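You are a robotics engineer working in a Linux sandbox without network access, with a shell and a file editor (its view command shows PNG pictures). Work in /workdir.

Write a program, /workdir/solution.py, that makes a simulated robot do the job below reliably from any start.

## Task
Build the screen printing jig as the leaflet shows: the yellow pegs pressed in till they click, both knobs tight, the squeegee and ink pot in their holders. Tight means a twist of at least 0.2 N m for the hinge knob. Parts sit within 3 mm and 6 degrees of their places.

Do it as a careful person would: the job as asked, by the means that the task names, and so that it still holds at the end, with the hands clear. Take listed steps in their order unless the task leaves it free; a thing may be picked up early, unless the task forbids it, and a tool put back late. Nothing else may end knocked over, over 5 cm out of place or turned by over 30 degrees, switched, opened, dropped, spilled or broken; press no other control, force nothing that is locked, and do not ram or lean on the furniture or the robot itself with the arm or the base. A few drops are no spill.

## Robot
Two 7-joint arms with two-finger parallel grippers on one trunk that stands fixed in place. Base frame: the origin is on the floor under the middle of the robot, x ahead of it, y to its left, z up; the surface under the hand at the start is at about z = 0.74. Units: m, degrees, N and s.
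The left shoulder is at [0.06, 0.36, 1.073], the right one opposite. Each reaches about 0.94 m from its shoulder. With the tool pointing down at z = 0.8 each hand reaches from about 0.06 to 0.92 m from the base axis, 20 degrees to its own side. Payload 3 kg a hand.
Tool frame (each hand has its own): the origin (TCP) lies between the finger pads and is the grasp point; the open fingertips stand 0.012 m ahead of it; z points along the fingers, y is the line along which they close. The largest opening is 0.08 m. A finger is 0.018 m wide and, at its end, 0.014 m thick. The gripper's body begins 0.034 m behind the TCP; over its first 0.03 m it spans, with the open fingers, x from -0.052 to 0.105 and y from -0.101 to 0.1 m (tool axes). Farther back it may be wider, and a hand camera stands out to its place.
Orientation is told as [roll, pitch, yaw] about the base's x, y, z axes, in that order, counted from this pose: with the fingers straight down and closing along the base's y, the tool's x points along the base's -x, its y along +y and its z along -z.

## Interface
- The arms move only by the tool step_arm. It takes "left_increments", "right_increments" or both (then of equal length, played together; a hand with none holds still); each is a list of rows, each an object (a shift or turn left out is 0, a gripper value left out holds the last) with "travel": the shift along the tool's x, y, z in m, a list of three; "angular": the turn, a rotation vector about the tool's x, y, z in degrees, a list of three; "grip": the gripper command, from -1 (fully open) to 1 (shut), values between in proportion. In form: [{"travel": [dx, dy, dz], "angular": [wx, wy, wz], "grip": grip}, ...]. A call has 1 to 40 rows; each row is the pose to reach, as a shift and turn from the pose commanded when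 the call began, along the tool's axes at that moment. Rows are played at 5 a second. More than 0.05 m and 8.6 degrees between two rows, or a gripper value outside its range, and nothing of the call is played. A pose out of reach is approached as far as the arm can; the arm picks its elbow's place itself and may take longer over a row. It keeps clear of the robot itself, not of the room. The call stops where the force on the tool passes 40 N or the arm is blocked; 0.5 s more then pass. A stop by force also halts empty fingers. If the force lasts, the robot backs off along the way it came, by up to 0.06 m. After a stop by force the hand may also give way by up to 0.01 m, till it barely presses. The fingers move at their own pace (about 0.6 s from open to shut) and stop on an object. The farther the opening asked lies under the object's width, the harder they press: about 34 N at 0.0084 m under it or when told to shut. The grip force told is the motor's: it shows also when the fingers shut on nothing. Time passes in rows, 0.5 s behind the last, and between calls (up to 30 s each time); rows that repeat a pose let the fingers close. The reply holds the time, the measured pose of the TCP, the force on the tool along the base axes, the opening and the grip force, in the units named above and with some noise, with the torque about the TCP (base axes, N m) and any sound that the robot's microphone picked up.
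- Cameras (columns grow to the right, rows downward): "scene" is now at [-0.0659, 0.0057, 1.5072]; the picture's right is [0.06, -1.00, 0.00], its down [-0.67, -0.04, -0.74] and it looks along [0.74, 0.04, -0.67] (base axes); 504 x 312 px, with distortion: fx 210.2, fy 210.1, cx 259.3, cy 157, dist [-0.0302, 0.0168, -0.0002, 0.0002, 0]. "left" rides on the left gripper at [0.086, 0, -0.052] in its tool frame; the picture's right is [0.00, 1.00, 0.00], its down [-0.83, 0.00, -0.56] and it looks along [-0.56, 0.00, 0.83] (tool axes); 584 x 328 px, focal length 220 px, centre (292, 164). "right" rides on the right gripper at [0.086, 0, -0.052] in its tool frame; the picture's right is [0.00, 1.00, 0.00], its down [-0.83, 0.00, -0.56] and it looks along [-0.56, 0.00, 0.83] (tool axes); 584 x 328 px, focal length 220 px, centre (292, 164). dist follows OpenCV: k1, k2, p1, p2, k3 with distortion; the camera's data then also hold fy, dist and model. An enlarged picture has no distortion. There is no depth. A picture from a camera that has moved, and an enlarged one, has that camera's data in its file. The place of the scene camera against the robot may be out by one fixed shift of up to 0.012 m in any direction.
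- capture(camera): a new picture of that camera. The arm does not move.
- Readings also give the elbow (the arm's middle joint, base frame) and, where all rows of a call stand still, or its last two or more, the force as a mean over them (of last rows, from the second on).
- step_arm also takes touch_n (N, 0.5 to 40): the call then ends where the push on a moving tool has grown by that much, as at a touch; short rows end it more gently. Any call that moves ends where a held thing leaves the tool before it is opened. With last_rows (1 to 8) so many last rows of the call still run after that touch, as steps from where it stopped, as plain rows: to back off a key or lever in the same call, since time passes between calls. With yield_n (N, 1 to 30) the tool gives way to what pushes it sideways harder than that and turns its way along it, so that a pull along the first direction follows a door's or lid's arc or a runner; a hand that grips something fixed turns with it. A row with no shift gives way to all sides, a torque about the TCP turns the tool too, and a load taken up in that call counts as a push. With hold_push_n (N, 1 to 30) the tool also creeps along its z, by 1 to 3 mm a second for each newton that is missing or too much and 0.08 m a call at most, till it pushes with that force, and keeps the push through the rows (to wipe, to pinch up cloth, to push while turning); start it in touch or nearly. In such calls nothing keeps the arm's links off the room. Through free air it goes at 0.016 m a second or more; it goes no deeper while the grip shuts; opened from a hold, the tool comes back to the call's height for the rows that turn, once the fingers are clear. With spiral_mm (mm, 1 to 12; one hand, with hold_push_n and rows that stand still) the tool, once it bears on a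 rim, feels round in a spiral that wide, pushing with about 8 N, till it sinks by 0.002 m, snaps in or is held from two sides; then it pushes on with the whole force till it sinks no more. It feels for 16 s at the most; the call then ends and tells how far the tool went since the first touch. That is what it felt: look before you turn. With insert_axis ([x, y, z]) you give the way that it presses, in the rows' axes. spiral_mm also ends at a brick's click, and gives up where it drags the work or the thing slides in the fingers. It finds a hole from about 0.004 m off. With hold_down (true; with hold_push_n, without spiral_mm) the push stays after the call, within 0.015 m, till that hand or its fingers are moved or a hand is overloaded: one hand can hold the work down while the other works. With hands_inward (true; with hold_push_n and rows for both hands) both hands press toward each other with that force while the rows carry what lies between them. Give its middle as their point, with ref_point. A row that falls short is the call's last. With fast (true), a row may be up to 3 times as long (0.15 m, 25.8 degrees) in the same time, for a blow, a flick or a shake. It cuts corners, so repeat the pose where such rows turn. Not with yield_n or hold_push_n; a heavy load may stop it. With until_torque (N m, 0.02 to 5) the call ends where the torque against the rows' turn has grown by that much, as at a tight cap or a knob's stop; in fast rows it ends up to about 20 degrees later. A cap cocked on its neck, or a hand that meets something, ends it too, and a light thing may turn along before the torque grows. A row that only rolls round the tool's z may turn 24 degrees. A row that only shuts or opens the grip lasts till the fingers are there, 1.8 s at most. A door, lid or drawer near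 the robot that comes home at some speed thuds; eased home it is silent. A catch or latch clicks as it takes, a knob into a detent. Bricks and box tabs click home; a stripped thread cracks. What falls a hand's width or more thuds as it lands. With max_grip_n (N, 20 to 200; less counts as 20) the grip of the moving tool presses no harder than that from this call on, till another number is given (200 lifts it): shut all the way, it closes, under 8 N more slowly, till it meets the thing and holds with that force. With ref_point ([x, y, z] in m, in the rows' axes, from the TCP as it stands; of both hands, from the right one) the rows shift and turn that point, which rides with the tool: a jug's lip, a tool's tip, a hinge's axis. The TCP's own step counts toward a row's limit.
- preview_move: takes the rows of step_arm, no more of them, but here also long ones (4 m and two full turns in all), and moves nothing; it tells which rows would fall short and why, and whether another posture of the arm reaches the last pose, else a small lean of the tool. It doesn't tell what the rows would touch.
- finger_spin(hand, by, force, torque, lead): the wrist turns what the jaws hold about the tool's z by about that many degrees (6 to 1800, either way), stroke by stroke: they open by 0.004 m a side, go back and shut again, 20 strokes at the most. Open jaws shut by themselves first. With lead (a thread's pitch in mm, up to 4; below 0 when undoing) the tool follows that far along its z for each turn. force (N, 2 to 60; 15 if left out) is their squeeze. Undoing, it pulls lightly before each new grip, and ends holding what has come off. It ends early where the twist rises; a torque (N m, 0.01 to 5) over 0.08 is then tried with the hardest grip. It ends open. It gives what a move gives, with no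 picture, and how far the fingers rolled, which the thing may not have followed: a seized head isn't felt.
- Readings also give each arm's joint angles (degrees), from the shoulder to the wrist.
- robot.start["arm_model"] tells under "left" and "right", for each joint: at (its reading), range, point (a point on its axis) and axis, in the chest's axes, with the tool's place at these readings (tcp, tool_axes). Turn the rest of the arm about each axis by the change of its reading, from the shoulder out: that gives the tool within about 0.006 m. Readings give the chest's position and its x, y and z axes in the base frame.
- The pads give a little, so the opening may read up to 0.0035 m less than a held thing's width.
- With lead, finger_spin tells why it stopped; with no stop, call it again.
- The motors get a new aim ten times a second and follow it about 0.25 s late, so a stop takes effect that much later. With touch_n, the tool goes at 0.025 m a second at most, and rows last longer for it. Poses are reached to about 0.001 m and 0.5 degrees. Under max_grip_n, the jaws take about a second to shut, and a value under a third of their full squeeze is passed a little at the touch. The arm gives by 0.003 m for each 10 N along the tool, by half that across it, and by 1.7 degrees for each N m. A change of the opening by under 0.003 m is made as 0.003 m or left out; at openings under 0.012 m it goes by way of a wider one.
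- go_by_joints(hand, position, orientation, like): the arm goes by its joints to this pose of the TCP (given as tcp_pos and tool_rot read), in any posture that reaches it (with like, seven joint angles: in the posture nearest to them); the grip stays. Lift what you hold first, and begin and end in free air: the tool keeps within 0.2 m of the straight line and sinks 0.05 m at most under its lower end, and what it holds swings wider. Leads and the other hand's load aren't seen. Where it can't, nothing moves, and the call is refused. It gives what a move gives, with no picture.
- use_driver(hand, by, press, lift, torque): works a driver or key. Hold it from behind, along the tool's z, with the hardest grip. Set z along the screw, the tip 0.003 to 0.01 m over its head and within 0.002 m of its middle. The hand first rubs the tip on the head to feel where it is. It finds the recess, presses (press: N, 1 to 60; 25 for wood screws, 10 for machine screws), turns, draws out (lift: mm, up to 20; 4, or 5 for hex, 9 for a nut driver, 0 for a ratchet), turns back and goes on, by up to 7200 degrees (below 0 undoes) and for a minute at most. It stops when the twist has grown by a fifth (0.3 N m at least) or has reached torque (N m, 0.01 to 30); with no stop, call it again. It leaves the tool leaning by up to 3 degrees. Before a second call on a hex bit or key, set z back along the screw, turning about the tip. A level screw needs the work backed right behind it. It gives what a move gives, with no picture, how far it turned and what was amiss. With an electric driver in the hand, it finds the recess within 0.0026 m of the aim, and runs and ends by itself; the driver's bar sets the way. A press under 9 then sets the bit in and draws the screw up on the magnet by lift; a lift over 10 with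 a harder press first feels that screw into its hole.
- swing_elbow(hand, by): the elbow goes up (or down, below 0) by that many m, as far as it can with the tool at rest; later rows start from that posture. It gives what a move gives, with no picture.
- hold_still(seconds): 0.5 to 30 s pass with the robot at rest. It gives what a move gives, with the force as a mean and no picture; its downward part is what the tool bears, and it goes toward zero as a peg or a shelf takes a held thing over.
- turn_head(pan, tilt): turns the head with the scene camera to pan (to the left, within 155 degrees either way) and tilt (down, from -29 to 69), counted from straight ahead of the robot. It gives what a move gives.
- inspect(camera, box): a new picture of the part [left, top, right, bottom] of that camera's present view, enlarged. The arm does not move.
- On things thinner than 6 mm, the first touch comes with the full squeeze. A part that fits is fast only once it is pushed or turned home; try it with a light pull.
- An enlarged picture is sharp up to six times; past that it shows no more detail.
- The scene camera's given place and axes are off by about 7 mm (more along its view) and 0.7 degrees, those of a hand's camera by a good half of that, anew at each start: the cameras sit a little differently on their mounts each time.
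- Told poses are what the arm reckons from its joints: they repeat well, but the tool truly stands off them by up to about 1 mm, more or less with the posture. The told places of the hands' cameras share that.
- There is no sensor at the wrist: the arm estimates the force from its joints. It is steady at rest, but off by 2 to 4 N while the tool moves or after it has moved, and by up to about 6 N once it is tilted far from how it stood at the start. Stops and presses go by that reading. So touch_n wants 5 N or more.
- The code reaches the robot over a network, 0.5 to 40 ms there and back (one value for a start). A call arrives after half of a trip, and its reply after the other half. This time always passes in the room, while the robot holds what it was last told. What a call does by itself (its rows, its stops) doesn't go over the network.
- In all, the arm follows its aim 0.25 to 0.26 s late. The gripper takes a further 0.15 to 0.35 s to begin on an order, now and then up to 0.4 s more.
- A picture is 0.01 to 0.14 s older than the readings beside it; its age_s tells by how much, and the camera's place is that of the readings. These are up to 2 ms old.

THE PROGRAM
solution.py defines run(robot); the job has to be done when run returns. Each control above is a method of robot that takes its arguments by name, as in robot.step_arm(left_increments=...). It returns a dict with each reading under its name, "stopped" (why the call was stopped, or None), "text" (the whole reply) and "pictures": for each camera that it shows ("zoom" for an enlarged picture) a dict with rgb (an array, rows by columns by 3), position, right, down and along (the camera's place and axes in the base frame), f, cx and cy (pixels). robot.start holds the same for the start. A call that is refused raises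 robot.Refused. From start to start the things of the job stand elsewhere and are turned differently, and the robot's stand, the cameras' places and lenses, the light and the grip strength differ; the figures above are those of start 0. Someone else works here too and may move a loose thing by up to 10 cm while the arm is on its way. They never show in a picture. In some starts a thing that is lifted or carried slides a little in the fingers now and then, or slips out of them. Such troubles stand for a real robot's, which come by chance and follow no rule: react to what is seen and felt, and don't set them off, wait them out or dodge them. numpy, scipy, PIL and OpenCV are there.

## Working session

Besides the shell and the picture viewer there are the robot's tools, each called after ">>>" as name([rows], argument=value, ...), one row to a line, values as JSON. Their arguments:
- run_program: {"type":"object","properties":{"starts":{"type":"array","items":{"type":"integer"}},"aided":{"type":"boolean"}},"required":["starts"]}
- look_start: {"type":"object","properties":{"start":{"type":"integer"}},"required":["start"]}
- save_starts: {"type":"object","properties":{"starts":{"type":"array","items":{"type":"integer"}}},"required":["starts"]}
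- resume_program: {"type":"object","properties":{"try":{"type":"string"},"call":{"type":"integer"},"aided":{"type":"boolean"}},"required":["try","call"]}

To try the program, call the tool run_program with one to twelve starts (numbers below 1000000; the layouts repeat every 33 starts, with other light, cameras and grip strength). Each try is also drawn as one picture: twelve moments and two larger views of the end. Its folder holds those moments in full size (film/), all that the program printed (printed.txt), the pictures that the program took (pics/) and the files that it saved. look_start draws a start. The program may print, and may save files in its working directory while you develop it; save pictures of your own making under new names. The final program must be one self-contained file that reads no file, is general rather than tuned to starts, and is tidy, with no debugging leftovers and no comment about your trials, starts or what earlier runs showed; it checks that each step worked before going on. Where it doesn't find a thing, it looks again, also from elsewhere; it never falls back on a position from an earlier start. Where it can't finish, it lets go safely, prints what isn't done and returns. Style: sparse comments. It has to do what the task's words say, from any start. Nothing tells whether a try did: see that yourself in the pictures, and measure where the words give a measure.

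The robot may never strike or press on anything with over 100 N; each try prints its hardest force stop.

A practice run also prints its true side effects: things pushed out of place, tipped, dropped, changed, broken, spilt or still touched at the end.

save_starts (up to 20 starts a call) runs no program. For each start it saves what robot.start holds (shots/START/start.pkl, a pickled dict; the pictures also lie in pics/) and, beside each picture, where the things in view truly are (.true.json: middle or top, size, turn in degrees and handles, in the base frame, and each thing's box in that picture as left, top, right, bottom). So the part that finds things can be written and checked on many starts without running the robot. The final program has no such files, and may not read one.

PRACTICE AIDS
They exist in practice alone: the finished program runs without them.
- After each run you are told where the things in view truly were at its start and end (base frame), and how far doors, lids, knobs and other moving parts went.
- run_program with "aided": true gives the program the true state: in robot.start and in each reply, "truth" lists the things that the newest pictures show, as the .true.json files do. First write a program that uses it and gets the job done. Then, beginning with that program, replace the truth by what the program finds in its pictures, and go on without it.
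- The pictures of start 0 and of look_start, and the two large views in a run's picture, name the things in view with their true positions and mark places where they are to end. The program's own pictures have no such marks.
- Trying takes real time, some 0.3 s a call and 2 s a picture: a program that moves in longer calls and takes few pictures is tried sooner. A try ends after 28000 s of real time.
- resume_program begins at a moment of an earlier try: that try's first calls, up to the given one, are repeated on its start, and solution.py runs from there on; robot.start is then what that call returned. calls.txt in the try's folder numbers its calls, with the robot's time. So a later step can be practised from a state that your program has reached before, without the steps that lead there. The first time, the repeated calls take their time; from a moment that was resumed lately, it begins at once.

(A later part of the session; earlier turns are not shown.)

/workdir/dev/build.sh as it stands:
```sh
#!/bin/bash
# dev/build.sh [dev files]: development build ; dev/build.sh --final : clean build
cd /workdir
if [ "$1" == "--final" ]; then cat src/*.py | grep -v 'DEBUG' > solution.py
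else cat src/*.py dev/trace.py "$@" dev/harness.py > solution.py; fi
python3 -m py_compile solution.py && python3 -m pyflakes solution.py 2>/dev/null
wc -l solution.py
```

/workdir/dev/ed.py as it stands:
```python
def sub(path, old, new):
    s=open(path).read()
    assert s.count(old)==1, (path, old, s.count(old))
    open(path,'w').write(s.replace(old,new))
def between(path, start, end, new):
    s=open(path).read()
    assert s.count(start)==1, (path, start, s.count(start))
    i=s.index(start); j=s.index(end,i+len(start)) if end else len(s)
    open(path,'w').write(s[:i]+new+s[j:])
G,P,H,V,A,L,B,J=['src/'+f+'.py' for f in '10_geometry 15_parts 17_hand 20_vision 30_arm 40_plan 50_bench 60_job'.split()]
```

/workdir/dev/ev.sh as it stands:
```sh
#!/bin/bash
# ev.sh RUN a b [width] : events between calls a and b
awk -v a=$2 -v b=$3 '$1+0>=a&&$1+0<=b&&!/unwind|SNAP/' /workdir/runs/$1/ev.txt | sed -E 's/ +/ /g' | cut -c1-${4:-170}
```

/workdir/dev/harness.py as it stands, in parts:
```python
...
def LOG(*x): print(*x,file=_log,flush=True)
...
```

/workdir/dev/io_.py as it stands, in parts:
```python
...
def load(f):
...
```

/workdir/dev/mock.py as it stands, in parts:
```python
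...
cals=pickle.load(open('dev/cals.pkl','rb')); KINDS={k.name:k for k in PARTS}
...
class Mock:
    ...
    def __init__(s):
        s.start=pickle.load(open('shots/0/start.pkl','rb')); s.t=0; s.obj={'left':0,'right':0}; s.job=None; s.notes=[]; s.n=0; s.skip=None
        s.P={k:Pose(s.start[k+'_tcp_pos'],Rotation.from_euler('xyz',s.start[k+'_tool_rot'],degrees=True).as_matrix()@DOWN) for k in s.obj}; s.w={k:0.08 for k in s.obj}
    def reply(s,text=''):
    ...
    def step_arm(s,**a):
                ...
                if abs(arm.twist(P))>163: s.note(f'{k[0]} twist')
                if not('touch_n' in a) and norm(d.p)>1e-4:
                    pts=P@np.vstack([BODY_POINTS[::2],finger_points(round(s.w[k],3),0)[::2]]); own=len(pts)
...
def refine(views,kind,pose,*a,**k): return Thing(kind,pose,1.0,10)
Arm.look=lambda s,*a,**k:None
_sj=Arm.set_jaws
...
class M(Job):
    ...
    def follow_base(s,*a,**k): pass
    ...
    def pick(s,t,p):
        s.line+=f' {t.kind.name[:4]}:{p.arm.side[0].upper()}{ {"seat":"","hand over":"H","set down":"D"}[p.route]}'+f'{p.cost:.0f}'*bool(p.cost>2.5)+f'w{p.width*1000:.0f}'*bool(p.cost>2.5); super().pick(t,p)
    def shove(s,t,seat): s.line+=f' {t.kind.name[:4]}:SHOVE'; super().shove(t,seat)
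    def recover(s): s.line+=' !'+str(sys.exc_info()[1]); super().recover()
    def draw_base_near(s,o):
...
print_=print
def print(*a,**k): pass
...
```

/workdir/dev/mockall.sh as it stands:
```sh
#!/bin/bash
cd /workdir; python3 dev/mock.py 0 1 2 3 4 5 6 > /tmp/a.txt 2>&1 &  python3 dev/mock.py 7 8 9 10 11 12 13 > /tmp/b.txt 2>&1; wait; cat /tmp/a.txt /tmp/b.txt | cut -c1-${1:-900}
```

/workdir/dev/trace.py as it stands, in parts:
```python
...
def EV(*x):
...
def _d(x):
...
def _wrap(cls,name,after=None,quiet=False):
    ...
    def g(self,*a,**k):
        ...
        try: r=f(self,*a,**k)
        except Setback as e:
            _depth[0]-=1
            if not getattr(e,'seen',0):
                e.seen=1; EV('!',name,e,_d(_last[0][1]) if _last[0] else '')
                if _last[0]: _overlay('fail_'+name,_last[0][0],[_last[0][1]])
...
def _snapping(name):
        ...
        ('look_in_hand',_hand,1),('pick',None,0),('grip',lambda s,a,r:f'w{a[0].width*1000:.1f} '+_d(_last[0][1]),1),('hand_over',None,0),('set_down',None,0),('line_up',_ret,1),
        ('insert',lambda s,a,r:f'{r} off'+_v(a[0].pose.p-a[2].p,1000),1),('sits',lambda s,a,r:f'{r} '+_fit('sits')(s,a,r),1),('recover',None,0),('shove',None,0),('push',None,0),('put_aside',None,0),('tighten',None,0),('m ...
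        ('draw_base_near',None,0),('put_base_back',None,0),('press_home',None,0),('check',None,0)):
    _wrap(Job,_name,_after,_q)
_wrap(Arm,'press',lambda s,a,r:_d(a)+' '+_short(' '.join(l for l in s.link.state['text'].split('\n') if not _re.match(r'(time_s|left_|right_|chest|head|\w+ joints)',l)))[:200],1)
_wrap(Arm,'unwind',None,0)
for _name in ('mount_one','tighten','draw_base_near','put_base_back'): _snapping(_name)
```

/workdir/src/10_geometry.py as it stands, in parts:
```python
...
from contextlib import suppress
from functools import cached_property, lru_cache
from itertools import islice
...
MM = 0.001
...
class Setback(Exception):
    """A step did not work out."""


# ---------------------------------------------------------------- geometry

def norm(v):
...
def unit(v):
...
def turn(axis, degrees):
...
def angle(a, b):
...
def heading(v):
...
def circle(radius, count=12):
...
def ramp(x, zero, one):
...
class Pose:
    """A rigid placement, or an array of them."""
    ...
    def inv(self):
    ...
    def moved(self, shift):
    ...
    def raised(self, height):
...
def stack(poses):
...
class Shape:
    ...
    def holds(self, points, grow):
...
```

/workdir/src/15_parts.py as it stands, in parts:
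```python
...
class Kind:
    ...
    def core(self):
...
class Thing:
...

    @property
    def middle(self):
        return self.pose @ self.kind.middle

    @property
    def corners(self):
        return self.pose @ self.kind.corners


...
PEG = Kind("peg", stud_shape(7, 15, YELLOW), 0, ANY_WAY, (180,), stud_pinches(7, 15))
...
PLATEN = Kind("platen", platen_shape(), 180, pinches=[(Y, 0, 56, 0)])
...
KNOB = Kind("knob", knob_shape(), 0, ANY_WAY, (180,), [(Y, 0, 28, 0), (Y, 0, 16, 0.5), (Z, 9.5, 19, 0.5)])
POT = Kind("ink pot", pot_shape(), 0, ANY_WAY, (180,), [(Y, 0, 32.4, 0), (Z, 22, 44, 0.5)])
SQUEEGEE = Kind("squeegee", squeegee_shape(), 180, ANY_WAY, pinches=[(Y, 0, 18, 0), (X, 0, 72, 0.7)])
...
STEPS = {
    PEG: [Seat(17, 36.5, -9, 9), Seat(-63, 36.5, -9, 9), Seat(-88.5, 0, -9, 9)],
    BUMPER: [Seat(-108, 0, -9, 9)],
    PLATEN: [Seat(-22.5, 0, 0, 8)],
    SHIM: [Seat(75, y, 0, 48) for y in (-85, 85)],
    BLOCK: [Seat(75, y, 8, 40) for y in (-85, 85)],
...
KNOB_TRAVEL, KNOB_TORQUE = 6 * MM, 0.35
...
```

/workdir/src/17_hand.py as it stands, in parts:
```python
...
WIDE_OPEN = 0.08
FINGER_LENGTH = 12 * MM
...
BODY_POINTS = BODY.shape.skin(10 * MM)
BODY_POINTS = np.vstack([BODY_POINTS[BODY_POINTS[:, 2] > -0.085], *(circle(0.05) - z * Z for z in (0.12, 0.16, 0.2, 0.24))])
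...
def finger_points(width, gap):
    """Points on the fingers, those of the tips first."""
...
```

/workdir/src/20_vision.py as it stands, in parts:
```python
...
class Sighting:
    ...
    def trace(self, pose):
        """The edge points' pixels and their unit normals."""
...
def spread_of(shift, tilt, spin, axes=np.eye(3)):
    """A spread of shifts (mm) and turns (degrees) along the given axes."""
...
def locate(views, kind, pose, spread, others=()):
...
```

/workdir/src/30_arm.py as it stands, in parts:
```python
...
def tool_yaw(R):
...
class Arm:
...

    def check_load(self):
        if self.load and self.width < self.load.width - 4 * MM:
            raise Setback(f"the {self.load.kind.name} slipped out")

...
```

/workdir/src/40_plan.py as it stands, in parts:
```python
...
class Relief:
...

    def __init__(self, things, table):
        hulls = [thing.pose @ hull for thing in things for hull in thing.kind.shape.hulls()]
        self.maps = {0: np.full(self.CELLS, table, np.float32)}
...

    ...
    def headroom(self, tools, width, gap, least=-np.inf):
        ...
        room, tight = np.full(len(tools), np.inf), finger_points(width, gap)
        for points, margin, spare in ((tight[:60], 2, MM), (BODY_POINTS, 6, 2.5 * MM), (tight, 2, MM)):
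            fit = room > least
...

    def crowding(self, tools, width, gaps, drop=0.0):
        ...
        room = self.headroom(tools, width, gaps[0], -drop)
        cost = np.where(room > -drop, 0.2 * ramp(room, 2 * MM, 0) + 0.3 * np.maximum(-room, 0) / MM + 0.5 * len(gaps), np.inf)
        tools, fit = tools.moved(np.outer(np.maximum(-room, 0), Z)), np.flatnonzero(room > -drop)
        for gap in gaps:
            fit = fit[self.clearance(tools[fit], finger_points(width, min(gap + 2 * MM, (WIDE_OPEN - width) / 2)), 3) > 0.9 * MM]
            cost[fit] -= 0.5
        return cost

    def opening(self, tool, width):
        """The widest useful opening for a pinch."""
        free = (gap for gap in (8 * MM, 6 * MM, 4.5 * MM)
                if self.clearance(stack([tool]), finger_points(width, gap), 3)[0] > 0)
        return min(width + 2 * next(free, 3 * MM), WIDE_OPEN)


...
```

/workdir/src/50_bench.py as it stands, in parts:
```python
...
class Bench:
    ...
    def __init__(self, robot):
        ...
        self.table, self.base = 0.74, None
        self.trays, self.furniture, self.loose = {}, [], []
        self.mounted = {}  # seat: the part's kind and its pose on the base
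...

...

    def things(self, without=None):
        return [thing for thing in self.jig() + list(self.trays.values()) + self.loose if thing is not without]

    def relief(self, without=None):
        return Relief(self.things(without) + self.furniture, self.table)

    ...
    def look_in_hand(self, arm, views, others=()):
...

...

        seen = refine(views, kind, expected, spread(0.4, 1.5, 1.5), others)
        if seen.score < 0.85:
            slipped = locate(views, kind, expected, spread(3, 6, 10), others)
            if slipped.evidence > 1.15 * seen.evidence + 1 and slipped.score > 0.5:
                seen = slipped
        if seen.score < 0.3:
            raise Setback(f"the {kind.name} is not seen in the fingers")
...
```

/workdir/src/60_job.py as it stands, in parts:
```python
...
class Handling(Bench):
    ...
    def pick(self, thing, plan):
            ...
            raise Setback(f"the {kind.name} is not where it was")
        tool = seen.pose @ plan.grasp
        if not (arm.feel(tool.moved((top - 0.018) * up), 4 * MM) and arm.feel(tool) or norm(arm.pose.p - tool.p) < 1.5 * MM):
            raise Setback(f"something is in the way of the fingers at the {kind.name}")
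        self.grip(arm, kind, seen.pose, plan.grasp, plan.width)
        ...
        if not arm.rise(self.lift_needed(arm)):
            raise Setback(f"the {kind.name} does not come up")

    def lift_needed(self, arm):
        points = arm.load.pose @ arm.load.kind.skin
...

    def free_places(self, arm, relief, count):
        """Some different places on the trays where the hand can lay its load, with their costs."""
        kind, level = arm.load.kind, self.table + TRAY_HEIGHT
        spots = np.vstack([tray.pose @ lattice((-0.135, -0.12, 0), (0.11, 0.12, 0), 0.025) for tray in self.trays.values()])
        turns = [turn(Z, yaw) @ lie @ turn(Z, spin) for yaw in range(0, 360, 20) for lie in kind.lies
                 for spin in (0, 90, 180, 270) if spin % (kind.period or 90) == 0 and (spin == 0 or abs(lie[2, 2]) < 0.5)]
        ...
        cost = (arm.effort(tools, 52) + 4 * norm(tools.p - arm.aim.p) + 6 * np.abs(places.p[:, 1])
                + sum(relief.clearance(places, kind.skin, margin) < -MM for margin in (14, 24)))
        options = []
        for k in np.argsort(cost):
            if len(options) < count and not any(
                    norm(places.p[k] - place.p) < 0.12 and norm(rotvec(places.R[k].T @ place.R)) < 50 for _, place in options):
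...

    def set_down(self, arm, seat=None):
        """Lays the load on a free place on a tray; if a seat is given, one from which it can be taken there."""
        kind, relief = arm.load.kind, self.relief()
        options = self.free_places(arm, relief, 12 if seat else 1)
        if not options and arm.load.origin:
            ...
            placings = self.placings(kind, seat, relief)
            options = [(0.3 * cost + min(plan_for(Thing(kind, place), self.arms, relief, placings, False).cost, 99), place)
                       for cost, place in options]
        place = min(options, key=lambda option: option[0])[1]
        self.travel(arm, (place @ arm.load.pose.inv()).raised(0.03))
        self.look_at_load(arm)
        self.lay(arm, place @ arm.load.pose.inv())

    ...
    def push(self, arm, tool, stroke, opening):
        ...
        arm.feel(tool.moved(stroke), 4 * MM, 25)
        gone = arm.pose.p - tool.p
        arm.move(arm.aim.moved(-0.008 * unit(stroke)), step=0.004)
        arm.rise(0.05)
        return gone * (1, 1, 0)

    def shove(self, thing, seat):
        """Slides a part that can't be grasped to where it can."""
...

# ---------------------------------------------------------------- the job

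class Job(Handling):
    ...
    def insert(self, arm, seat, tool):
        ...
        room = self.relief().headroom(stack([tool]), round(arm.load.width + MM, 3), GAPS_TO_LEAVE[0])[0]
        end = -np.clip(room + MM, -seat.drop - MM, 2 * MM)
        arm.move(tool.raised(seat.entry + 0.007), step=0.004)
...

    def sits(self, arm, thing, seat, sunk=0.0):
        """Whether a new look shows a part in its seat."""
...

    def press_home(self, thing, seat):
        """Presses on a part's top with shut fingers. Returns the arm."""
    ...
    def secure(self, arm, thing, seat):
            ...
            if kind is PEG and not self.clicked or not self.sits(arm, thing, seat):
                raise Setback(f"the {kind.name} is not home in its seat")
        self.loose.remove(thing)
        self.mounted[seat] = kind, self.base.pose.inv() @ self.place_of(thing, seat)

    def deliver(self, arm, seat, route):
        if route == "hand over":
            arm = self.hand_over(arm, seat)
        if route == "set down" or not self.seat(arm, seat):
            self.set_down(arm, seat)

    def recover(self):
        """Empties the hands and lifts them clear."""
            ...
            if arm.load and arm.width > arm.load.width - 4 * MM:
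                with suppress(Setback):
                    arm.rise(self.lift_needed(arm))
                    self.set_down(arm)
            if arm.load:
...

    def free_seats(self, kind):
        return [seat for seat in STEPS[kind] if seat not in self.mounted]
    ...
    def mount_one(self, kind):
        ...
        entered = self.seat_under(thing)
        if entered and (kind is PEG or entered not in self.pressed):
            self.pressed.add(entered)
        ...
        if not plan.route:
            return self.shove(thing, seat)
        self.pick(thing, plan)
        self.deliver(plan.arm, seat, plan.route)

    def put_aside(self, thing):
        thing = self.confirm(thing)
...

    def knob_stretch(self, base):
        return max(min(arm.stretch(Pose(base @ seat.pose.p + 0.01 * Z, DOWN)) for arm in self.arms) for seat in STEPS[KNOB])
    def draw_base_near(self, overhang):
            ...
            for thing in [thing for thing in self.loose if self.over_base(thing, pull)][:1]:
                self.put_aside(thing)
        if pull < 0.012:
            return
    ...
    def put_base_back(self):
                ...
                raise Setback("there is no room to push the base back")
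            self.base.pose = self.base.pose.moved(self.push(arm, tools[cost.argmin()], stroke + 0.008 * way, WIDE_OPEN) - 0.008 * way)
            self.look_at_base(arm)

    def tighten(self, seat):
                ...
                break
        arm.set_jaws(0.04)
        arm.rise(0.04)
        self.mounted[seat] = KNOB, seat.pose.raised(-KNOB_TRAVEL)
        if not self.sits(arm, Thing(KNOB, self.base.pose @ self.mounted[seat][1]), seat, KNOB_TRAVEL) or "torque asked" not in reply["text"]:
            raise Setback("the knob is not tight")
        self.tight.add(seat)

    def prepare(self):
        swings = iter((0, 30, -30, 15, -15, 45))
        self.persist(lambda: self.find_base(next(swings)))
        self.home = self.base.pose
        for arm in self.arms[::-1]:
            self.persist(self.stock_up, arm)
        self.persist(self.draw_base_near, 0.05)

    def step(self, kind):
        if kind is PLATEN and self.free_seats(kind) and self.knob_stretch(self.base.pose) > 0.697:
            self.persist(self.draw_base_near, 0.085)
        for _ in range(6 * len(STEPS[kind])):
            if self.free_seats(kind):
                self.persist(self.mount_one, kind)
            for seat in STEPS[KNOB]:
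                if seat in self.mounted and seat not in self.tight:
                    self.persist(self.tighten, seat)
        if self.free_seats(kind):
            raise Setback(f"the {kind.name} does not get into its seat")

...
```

View /tmp/m.png

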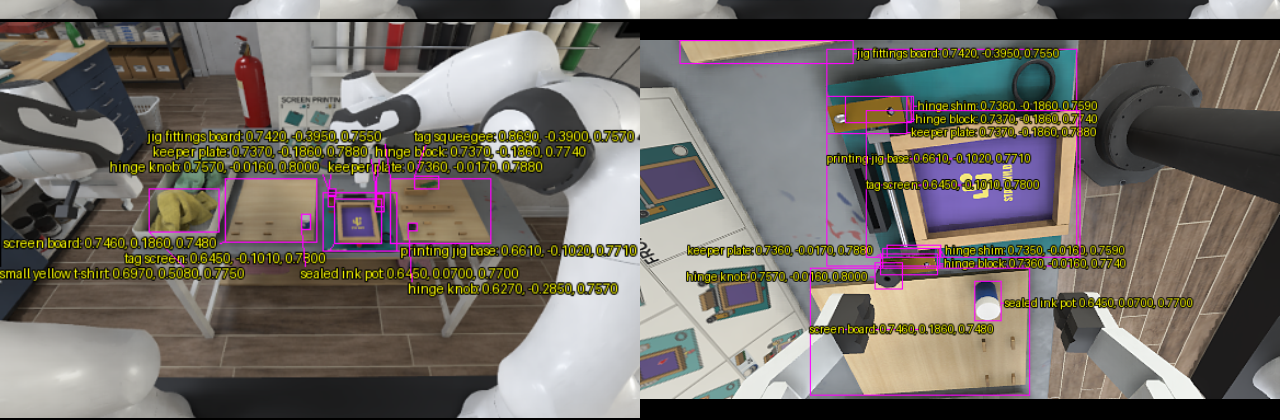

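```bash
cd /workdir && python3 - <<'E'
exec(open('dev/ed.py').read())
# margins, shunned tool poses
sub(L,"((tight[:60], 2, MM), (BODY_POINTS, 6, 2.5 * MM), (tight, 2, MM))","((tight[:60], 2, 0), (BODY_POINTS, 6, 2.5 * MM), (tight, 2, 0))")
sub(L,"0.2 * ramp(room, 2 * MM, 0)","0.4 * ramp(room, 3 * MM, 0) ** 2")
sub(L,"(WIDE_OPEN - width) / 2)), 3) > 0.9 * MM]","(WIDE_OPEN - width) / 2)), 3) > -0.1 * MM]")
sub(L,"finger_points(width, gap), 3)[0] > 0)","finger_points(width, gap), 3)[0] > -0.7 * MM)")
sub(J,"end = -np.clip(room + MM, -seat.drop - MM, 2 * MM)","end = -np.clip(room, -seat.drop - MM, 2 * MM)")
sub(L,"    def __init__(self, things, table):\n","    def __init__(self, things, table, mishaps):\n        self.mishaps = mishaps  # tool poses at which a pinch has failed\n")
sub(L,'''            cost[fit] -= 0.5
        return cost
''','''            cost[fit] -= 0.5
        for failed in self.mishaps:
            cost += 1.5 * ramp(norm(tools.p - failed.p), 0.012, 0.002) * (np.abs(tools.R[:, :, 1] @ failed.R[:, 1]) > 0.95)
        return cost
''')
sub(B,"Relief(self.things(without) + self.furniture, self.table)","Relief(self.things(*without) + self.furniture, self.table, self.mishaps)")
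sub(B,"    def relief(self, without=None):","    def relief(self, *without):")
sub(B,"    def things(self, without=None):","    def things(self, *without):")
sub(B,"if thing is not without]\n\n    def relief","if thing not in without]\n\n    def relief")
sub(B,"self.trays, self.furniture, self.loose = {}, [], []","self.trays, self.furniture, self.loose, self.mishaps = {}, [], [], []")
sub(J,'''        tool = seen.pose @ plan.grasp
        if not (arm.feel''','''        tool = seen.pose @ plan.grasp
        self.mishaps.append(tool)
        if not (arm.feel''')
sub(J,'''            raise Setback(f"the {kind.name} does not come up")
''','''            raise Setback(f"the {kind.name} does not come up")
        self.mishaps.pop()
''')
# set down away from something; judge places with detours
sub(J,"    def free_places(self, arm, relief, count):","    def free_places(self, arm, relief, count, shun):")
sub(J,'''for tray in self.trays.values()])
        turns = [turn(Z, yaw) @ lie''','''for tray in self.trays.values()])
        turns = [turn(Z, yaw) @ lie''')
sub(J,'''                + sum(relief.clearance(places, kind.skin, margin) < -MM for margin in (14, 24)))
''','''                + sum(relief.clearance(places, kind.skin, margin) < -MM for margin in (14, 24)))
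        if shun:
            cost += 20 * ramp(norm(places @ kind.middle[None] - shun.middle)[:, 0], kind.radius + 0.12, 0)
''')
sub(J,"    def set_down(self, arm, seat=None):","    def set_down(self, arm, seat=None, shun=None):")
sub(J,"options = self.free_places(arm, relief, 12 if seat else 1)","options = self.free_places(arm, relief, 12 if seat else 1, shun)")
between(J,'''            options = [(0.3 * cost + min(plan_for''','''        place = min(options''','''            options = [(0.3 * cost + prospect(Thing(kind, place), self.arms, relief, placings), place) for cost, place in options]
''')
open(L,'a').write('''

def prospect(thing, arms, relief, placings):
    """How good a place is for a part: best if it can be taken straight on from there, worst if not at all."""
    plan = plan_for(thing, arms, relief, placings, False)
    if plan.route:
        return plan.cost
    around = thing.middle + np.vstack([circle(thing.kind.radius + gap, 24) for gap in (0.005, 0.015, 0.025)])
    hemmed = (relief.height(around) > thing.corners[:, 2].min() + 3 * MM).mean()
    return min(8 + plan_for(thing, arms, relief).cost, 30) + 10 * hemmed
''')
between(J,"    def shove(self, thing, seat):","# ---------------------------------------------------------------- the job",'''    def roll(self, arm, tool, stroke):
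        """Rolls a round part under the shut fingertips."""
        self.travel(arm, tool.raised(0.04), 0)
        if arm.feel(tool.raised(0.006), 3 * MM) and not arm.feel(tool.raised(-0.004), 0.6 * MM, 5):
            arm.move(arm.aim.raised(-MM), arm.aim.moved(stroke - MM * Z), step=2 * MM)
        arm.rise(0.004, MM)
        arm.rise(0.05)

    def shoves(self, thing, placings):
        """Ways to push or roll a part elsewhere: cost, deed and the part's expected shift."""
        relief, whole, kind = self.relief(thing), self.relief(), thing.kind
        opening = round(float(np.clip(kind.radius - 0.02, 0, 0.05)), 3)

        def options(deed, tools, stroke, shift, opening, *arguments):
            places = thing.pose.moved(np.outer(np.linspace(0.3, 1, 6), shift))
            places = Pose(places.p, [places.R] * 6)
            if relief.clearance(places, kind.skin, 0).min() > -3 * MM and relief.height(places[-1] @ kind.middle, 0) > self.table + MM:
                cost = whole.crowding(tools.raised(MM), opening, (0,))
                cost += np.mean([relief.crowding(tools.moved(share * stroke), opening, (0,)) for share in np.linspace(0.2, 1, 5)], 0)
                arm = min(self.arms, key=lambda arm: (cost + arm.effort(tools)).min())
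                cost += arm.effort(tools)
                if np.isfinite(cost.min()):
                    yield (cost.min() + prospect(Thing(kind, places[-1]), self.arms, relief, placings),
                           partial(deed, arm, tools[cost.argmin()], stroke, *arguments), shift)

        for way in turn(Z, heading(thing.pose.R[:, 0 if kind.period else 2]) + np.arange(0, 360, 45)) @ X:
            for length in (0.025, 0.055):
                yield from options(self.push, self.pushers(thing, way, opening), way * (length + 0.008), way * length, opening, opening)
        if kind.period == 0 and abs(thing.pose.R[2, 2]) < 0.3:
            top = np.r_[(thing.pose @ kind.core.mean(0))[:2], thing.corners[:, 2].max() + FINGER_LENGTH]
            for way in np.outer((1, -1), unit(np.cross(Z, thing.pose.R[:, 2]))):
                tools = stack([Pose(top - 0.007 * way, tool_axes(heading(way) + yaw)) for yaw in (-90, 90)])
                yield from options(self.roll, tools, 0.028 * way, 0.014 * way, 0)


''')
sub(G,"from functools import cached_property, lru_cache","from functools import cached_property, lru_cache, partial")
sub(J,'''        gone = arm.pose.p - tool.p
        arm.move(arm.aim.moved(-0.008 * unit(stroke)), step=0.004)
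        arm.rise(0.05)
        return gone * (1, 1, 0)
''','''        arm.move(arm.aim.moved(-0.008 * unit(stroke)), step=0.004)
        arm.rise(0.05)
''')
sub(J,'''            self.base.pose = self.base.pose.moved(self.push(arm, tools[cost.argmin()], stroke + 0.008 * way, WIDE_OPEN) - 0.008 * way)
''','''            self.push(arm, tools[cost.argmin()], stroke + 0.008 * way, WIDE_OPEN)
            self.base.pose = self.base.pose.moved((arm.pose.p - tools[cost.argmin()].p) * (1, 1, 0))
''')
sub(J,'''            return self.shove(thing, seat)
        self.pick(thing, plan)
        self.deliver''','''            return self.make_room(thing, seat)
        self.pick(thing, plan)
        self.deliver''')
between(J,"    def put_aside(self, thing):","    def knob_stretch(",'''    def put_aside(self, thing, shun):
        """Takes a part out of another thing's way."""
        thing = self.confirm(thing)
        plan = self.plan(thing)
        if not plan.route:
            return self.make_room(thing, None)
        self.pick(thing, plan)
        self.set_down(plan.arm, None, shun)

    def make_room(self, thing, seat):
        """Helps a part that can't be grasped, by moving it or a neighbour."""
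        placings = seat and self.placings(thing.kind, seat, self.relief(thing))
        options = list(self.shoves(thing, placings))
        for other in self.loose:
            if other is not thing and norm(other.middle - thing.middle) < other.kind.radius + 0.12:
                cost = prospect(thing, self.arms, self.relief(thing, other), placings)
                if cost < 30:
                    options.append((cost + 0.5 * self.plan(other).cost, partial(self.put_aside, other, thing), np.zeros(3)))
        cost, deed, shift = min(options, key=lambda option: option[0], default=(np.inf, None, None))
        if np.isinf(cost):
            raise Setback(f"the {thing.kind.name} can't be grasped")
        deed()
        thing.pose = thing.pose.moved(shift)

''')
sub(J,"                self.put_aside(thing)\n","                self.put_aside(thing, self.base)\n")
# mock + trace
sub('dev/mock.py',"    def shove(s,t,seat): s.line+=f' {t.kind.name[:4]}:SHOVE'; super().shove(t,seat)\n","""    def make_room(s,t,seat): s.line+=f' {t.kind.name[:4]}:ROOM'; super().make_room(t,seat)
    def push(s,*a): s.line+='(push)'; s.link.robot.skip=1; super().push(*a); s.link.robot.skip=0
    def roll(s,*a): s.line+='(roll)'; super().roll(*a)
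""")
sub('dev/mock.py',"if not('touch_n' in a) and norm(d.p)>1e-4:","if not('touch_n' in a) and norm(d.p)>1e-4 and not s.skip and not s.pressing:")
sub('dev/mock.py',"s.skip=None","s.skip=None; s.pressing=0")
sub('dev/mock.py',"Arm.look=lambda","Arm.press=lambda s,f,*a:f>20\nArm.look=lambda")
sub('dev/trace.py',"('shove',None,0),","('make_room',None,0),('roll',None,0),")
E
sed -i "s/ !'+str(sys.exc_info()\[1\]); super/ !'+str(sys.exc_info()[1])*(str(sys.exc_info()[1]) not in s.line[-60:]); super/" dev/mock.py; time dev/mockall.sh 600
```

```text
0 1044s/306/cpu45/167MB  pull65 peg:R peg:RD6w14 peg:RH4w7 peg:RD9w24 peg:RH4w7 bump:R plat:R shim:L shim:R bloc:L bloc:R scre:L keep:L keep:R knob:L knob:R ink :L sque:RH3w72(push) ['r load hits tray@pick', 'l load hits leaflet@pick']
1 459s/174/cpu30/192MB  pull65 peg:R peg:RH4w7 peg:RD8w14 peg:RH4w7 bump:R plat:ROOM(push) plat:R shim:LD7w66 shim:R shim:ROOM !the shim can't be grasped shim:ROOM ! shim:ROOM ! shim:ROOM ! shim:ROOM !the shim can't be grasped shim:ROOM ! FAILED the shim can't be grasped ['r load hits tray@pick']
2 937s/260/cpu17/192MB  pull45 peg:R peg:R peg:RH4w7 bump:R plat:R shim:L shim:R bloc:L bloc:R scre:L keep:L keep:R knob:L knob:R ink :L sque:R(push) ['r load hits tray@pick']
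3 1102s/326/cpu67/192MB  pull75 peg:RH4w7 peg:RH4w7 peg:RD8w24 peg:LH4w7 bump:R plat:R shim:LD7w66 shim:R shim:LH4w66 bloc:L bloc:R scre:L keep:L keep:R knob:L knob:R ink :L sque:RH6w72(push) ['r load hits leaflet@pick']
4 1082s/318/cpu39/192MB  pull70 peg:R peg:RH4w7 peg:RD7w24 peg:RH4w7 bump:R pull35 plat:R5w56 shim:L5w66 shim:R bloc:L bloc:R scre:L keep:L keep:R knob:R knob:R ink :R sque:RD8w72 sque:LH3w72(push) ['r load hits tray@pick']
5 1100s/328/cpu51/211MB  pull70 peg:R peg:RD7w14 peg:RH4w7 peg:ROOM(roll) peg:RD8w24 peg:RH4w7 bump:RD6w16 bump:RH4w7 plat:R shim:L shim:R bloc:L bloc:R scre:L keep:L keep:R knob:L knob:R ink :L sque:R4w72(push) ['r load hits tray@pick', 'r hand hits peg@roll<make_room']
6 990s/284/cpu23/211MB  pull70 peg:R peg:RH5w7 peg:RD7w24 peg:RH4w7 bump:R plat:R shim:L shim:R bloc:L bloc:R scre:L keep:L keep:R knob:L knob:R ink :R sque:R(push) ['r load hits tray@pick']
7 1068s/315/cpu41/172MB  pull80 peg:RH4w7 peg:RD6w14 peg:RH4w7 peg:RD6w14 peg:RH4w7 bump:R pull25 plat:R shim:L shim:R bloc:L bloc:R scre:L keep:R keep:R knob:R knob:R ink :R sque:R3w72(push) 
8 1061s/310/cpu42/203MB  pull80 peg:R peg:RD7w14 peg:RH4w7 peg:ROOM(roll) peg:RD8w24 peg:LH4w7 bump:R pull35 plat:R shim:L shim:R bloc:L bloc:R scre:L keep:L keep:R knob:L knob:R ink :L sque:R(push) ['r load hits tray@pick', 'r hand hits peg@roll<make_room']
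9 1056s/306/cpu35/203MB  pull75 peg:RH4w7 peg:RD6w14 peg:RH4w7 peg:RD8w24 peg:RH4w7 bump:R plat:R shim:L shim:R bloc:L bloc:R scre:L keep:L keep:R knob:R knob:R ink :L sque:R(push) 
10 1068s/320/cpu51/203MB  pull70 peg:RD6w14 peg:RH5w7 peg:RD8w14 peg:RH5w7 peg:RD9w24 peg:RH5w7 bump:R plat:R shim:L shim:R bloc:L bloc:R scre:L keep:L keep:R knob:L knob:R ink :L sque:R(push) 
11 1046s/307/cpu36/203MB  pull70 peg:R peg:RD8w24 peg:RH4w7 peg:RD9w24 peg:RH4w7 bump:R plat:R shim:L shim:R bloc:L bloc:R scre:L keep:L keep:R knob:L knob:R ink :L sque:RH5w72(push) ['r load hits tray@pick']
12 1089s/320/cpu31/213MB  pull70 peg:RH4w7 peg:RH5w7 peg:ROOM(roll) peg:RD11w14 peg:RH4w7 bump:R plat:RD6w56 plat:R shim:L shim:R bloc:L bloc:R scre:L keep:L keep:R knob:L knob:R ink :L sque:R(push) ['r hand hits peg@roll<make_room', 'r load hits tray@pick']
13 1029s/302/cpu29/213MB  pull70 peg:RH4w7 peg:RH4w7 peg:RD7w14 peg:RH5w7 bump:R plat:R shim:L4w66 shim:R bloc:L bloc:R scre:L keep:L keep:R knob:L knob:R ink :L sque:RH4w72(push) 
real	4m33.454s
user	8m51.576s
sys	0m3.458s
```

```bash
cd /workdir && cat > dev/o_dbg.py <<'E'
import sys
exec(open('dev/mock.py').read().split("if __name__")[0])
st=int(sys.argv[1]); name=sys.argv[2]
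r=Mock(); j=M(r); r.job=j; j.c=cals[st]; j.found=pickle.load(open(f'dev/found{st}.pkl','rb'))
_pr=prospect
def prospect(t,*a):
    c=_pr(t,*a)
    if t.kind.name==name: print_('  ',t.middle,t.pose.R[2],'yaw%.0f'%heading(t.pose.R[:,0]),'%.1f'%c)
    return c
_pk=M.pick
def pick(s,t,p):
    T=p.place@p.grasp
    if t.kind.name==name: print_('pick',t.middle,heading(t.pose.R[:,0]),p.arm.side,p.route,p.cost,p.grasp.p,p.grasp.R[:,2],'tilt',angle(T.R[:,2],-Z),'yaw',tool_yaw(T.R))
    _pk(s,t,p)
M.pick=pick
def room(s,t,seat):
    if t.kind.name==name: raise RuntimeError
    Job.make_room(s,t,seat)
M.make_room=room
try: j.build()
except RuntimeError: pass
m=j.relief().maps[0][250:680,300:1450][::-1,::-1]
cv2.imwrite('/tmp/m.png',cv2.applyColorMap(np.uint8(np.clip((m-0.74)/0.06,0,1)*255),cv2.COLORMAP_TURBO))
E
python3 dev/o_dbg.py 1 shim
```

```text
pick [0.726 0.371 0.752] 31.667341855426265 left set down 7.192806647947499 [0.    0.008 0.017] [ 0.    -0.5   -0.866] tilt 29.525643631284414 yaw -58.29010923314851
   [0.746 0.356 0.751] [0. 0. 1.] yaw-160 2.0
   [0.746 0.356 0.751] [0. 0. 1.] yaw140 15.0
   [0.824 0.118 0.751] [0. 0. 1.] yaw0 1.3
   [0.698 0.284 0.752] [0. 0. 1.] yaw-100 2.0
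   [0.799 0.141 0.751] [0. 0. 1.] yaw160 1.5
   [0.651 0.163 0.752] [0. 0. 1.] yaw-20 2.0
   [0.698 0.284 0.752] [0. 0. 1.] yaw80 2.0
   [ 0.607 -0.225  0.752] [0. 0. 1.] yaw120 1.0
   [ 0.631 -0.249  0.752] [0. 0. 1.] yaw40 1.0
pick [ 0.627 -0.401  0.76 ] 179.91589853939124 right seat 0.7961915391044406 [0.009 0.    0.014] [ 0.  0. -1.] tilt 0.6074466468779504 yaw -0.08392714108001618
```

```bash
cd /workdir && python3 - <<'E'
exec(open('dev/ed.py').read())
sub('dev/mock.py',"    def roll(s,*a)","    def lay(s,arm,tool): arm.feel(tool); s.let_go(arm)\n    def check(s): pass\n    def roll(s,*a)")
between(J,"    def sits(self, arm, thing, seat, sunk=0.0):","    def press_home(",'''    def shown_at(self, views, kind, place, others):
        """Whether the views show a part at a place."""
        seen = refine(views, kind, place, spread_of((0.7, 0.7, 2), 1.5, 1.5), others)
        return seen.score > 0.4 and norm(seen.middle - place @ kind.middle) < 2.2 * MM and angle(seen.pose.R[:, 2], Z) < 5

    def sits(self, arm, thing, seat, sunk=0.0):
        """Whether a new look, or else one from another side, shows a part in its seat."""
        kind = thing.kind
        views = [arm.look(self.place_of(thing, seat) @ kind.corners, margin=0.025), arm.look(self.base.corners)]
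        self.follow_base(views, [thing])
        place = self.place_of(thing, seat).raised(-sunk)
        if self.shown_at(views[:1], kind, place, self.jig(seat)):
            return True
        views = [self.view_from(arm, place @ kind.middle, kind.radius + 0.04, 0.17 + kind.radius * 0.7, side_on, 25)
                 for side_on in (-50, 50)]
        return self.shown_at(views, kind, place, self.jig(seat))

''')
sub(J,'''        self.look_at_load(arm)
        self.lay(arm''','''        with suppress(Setback):
            self.look_at_load(arm)
        self.lay(arm''')
between(J,"    def recover(self):","    def free_seats(",'''    def unload(self, arm):
        """Puts down what a hand still holds."""
        for _ in range(2):
            if arm.holding:
                with suppress(*TROUBLES):
                    arm.rise(self.lift_needed(arm))
                    self.set_down(arm)
        if arm.holding:
            with suppress(Setback):
                arm.feel(arm.aim.raised(self.table - arm.held.corners[:, 2].min()))
                self.let_go(arm)

    def recover(self):
        """Empties the hands and lifts them clear."""
        for arm in self.arms:
            arm.aim = arm.pose
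        for arm in self.arms:
            self.unload(arm)
            if arm.load:
                self.last_seen, arm.load = arm.held.middle, None
            if arm.aim.p[2] < self.table + 0.12:
                arm.set_jaws(max(arm.width + 0.008, 0.02))
                arm.rise(0.05, 0.008)
        if self.trays:
            with suppress(*TROUBLES):
                self.look_at_base(self.nearer(self.base.pose.p))

    def persist(self, action, *arguments, tries=8):
        """Repeats an action after setbacks."""
        for left in range(tries, 0, -1):
            try:
                return action(*arguments)
            except TROUBLES as trouble:
                print(f"Setback: {trouble}.")
                self.recover()
                if left == 1:
                    raise

''')
sub(G,'''    """A step did not work out."""
''','''    """A step did not work out."""


TROUBLES = Setback, ValueError, IndexError, cv2.error  # the last three come from a fit that has nothing to go on
''')
sub(A,'''    def check_load(self):
        if self.load and self.width < self.load.width - 4 * MM:
''','''    def check_load(self):
        if self.load and not self.holding:
''')
sub(A,'''    @property
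    def winding(self):''','''    @property
    def holding(self):
        return bool(self.load) and self.width > self.load.width - 4 * MM

    @property
    def winding(self):''')
sub(B,'''        if seen.score < 0.85:
            slipped = locate(views, kind, expected, spread(3, 6, 10), others)
            if slipped.evidence > 1.15 * seen.evidence + 1 and slipped.score > 0.5:
                seen = slipped
''','''        for doubt, slip in ((0.85, spread(3, 6, 10)), (0.5, spread(6, 10, 30))):
            if seen.score < doubt:
                slipped = locate(views, kind, expected, slip, others)
                if slipped.evidence > 1.15 * seen.evidence + 1 and slipped.score > 0.5:
                    seen = slipped
''')
between(J,"        arm.set_jaws(0.04)\n        arm.rise(0.04)\n        self.mounted[seat] = KNOB","    def prepare(self):",'''        arm.set_jaws(0.04)
        arm.rise(0.04)
        knob = Thing(KNOB, self.base.pose @ seat.pose)
        if not self.sits(arm, knob, seat, KNOB_TRAVEL):
            self.unmount(seat)
            raise Setback("the knob has not run down its post")
        self.mounted[seat] = KNOB, seat.pose.raised(-KNOB_TRAVEL)
        if "torque asked" not in reply["text"]:
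            raise Setback("the knob is not tight")
        self.tight.add(seat)

    def unmount(self, seat):
        """Counts a part as loose again."""
        kind, pose = self.mounted.pop(seat)
        self.loose.append(Thing(kind, self.base.pose @ pose))

    def check(self):
        """Looks the jig over for parts that have come out of their holders."""
        arm = self.nearer(self.base.pose.p)
        views = [self.view_from(arm, self.base.pose.p, 0.17, 0.27, side_on, 20, 2) for side_on in (90, -30)]
        self.follow_base(views)
        for seat, (kind, pose) in list(self.mounted.items()):
            if kind in (POT, SQUEEGEE) and not self.shown_at(views, kind, self.base.pose @ pose, self.jig(seat)):
                self.unmount(seat)

''')
between(J,"    def step(self, kind):",None,'''    def work_on(self, kind):
        """Does the next thing that a step of the leaflet needs."""
        for seat in STEPS[KNOB]:
            if seat in self.mounted and seat not in self.tight:
                return self.tighten(seat)
        return self.mount_one(kind)

    def undone(self, kind):
        return sum(seat not in (self.tight if kind is KNOB else self.mounted) for seat in STEPS[kind])

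    def step(self, kind):
        if kind is PLATEN and self.undone(kind) and self.knob_stretch(self.base.pose) > 0.697:
            self.persist(self.draw_base_near, 0.085)
        for _ in range(8 * len(STEPS[kind])):
            if self.undone(kind):
                self.persist(self.work_on, kind)
        if self.undone(kind):
            raise Setback(f"the {kind.name} does not get into its seat")

    def build(self):
        if not self.trays:
            self.prepare()
        for _ in range(2):
            if any(map(self.undone, STEPS)):
                for kind in STEPS:
                    self.step(kind)
                self.persist(self.put_base_back)
                self.persist(self.check)

    def leave(self):
        for arm in self.arms:
            with suppress(*TROUBLES):
                self.unload(arm)
                self.park(arm)
        undone = [f"{self.undone(kind)} {kind.name}" for kind in STEPS if self.undone(kind)]
        print("Not done: " + ", ".join(undone) + "." if undone else "The jig is built.")


def run(robot):
    job = Job(robot)
    try:
        job.build()
    except TROUBLES as trouble:
        print(f"Stopped: {trouble}.")
    job.leave()
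''')
sub(J,'''        if route == "set down" or not self.seat(arm, seat):
            self.set_down(arm, seat)
''','''        if route == "set down":
            self.set_down(arm, seat)
        elif not self.seat(arm, seat):
            self.set_down(arm, seat)
            self.look_at_base(arm)
''')
sub('dev/trace.py',"except Setback as e:","except TROUBLES as e:")
sub('dev/trace.py',"e.seen=1; EV(","e.seen=1; LOG(_tb.format_exc()*(not isinstance(e,Setback))); EV(")
sub('dev/trace.py',"_wrap(Arm,'unwind',None,0)","_wrap(Arm,'grope',lambda s,a,r:_d(r),1)")
between('dev/trace.py',"_wrap(Arm,'press'","_wrap(Arm,'grope'","_wrap(Arm,'press',lambda s,a,r:_d(a)+' '+_d(r),1)\n")
E
cat > dev/t_all.py <<'E'
E
grep -n "def seat_under" -A8 src/60_job.py | head -12; python3 dev/mock.py 1 2 | cut -c1-500
```

```text
408:    def seat_under(self, thing):
409-        """The free seat that a part is in, or on its way into."""
410-        for seat in self.free_seats(thing.kind):
411-            error = self.place_of(thing, seat).inv() @ thing.pose
412-            if norm(error.p[:2]) < 2.5 * MM and error.p[2] < seat.entry - MM and norm(rotvec(error.R)[:2]) < 15:
413-                return seat
414-        return None
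415-
416-    def confirm(self, thing):
1 1062s/311/cpu34/182MB  pull65 peg:R peg:RH4w7 peg:RD8w14 peg:RH4w7 bump:R plat:ROOM(push) plat:R shim:LD7w66 shim:R shim:L bloc:L bloc:R scre:L keep:L keep:R knob:L knob:R ink :L sque:RH4w72(push) ['r load hits tray@pick<work_on']
2 933s/259/cpu19/182MB  pull45 peg:R peg:R peg:RH4w7 bump:R plat:R shim:L shim:R bloc:L bloc:R scre:L keep:L keep:R knob:L knob:R ink :L sque:R(push) ['r load hits tray@pick<work_on']
```

```bash
cd /workdir && python3 - <<'E'
exec(open('dev/ed.py').read())
sub(J,'''                raise Setback(f"the {kind.name} is not home in its seat")
        self.loose.remove(thing)
        self.mounted[seat] = kind, self.base.pose.inv() @ self.place_of(thing, seat)
''','''                raise Setback(f"the {kind.name} is not home in its seat")
        self.mount(thing, seat)

    def mount(self, thing, seat):
        self.loose.remove(thing)
        self.mounted[seat] = thing.kind, self.base.pose.inv() @ self.place_of(thing, seat)
''')
sub(J,'''        if entered and (kind is PEG or''','''        if entered and kind is KNOB:
            return self.mount(thing, entered)
        if entered and (kind is PEG or''')
sub('dev/trace.py',"for _name in ('mount_one','tighten','draw_base_near','put_base_back'): _snapping(_name)","for _name in ('work_on','draw_base_near','put_base_back'): _snapping(_name)\n_wrap(Job,'prepare',None,0)")
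E
python3 dev/mock.py 2 | cut -c1-300; dev/build.sh
```

```text
2 933s/259/cpu18/170MB  pull45 peg:R peg:R peg:RH4w7 bump:R plat:R shim:L shim:R bloc:L bloc:R scre:L keep:L keep:R knob:L knob:R ink :L sque:R(push) ['r load hits tray@pick<work_on']
2434 solution.py
```

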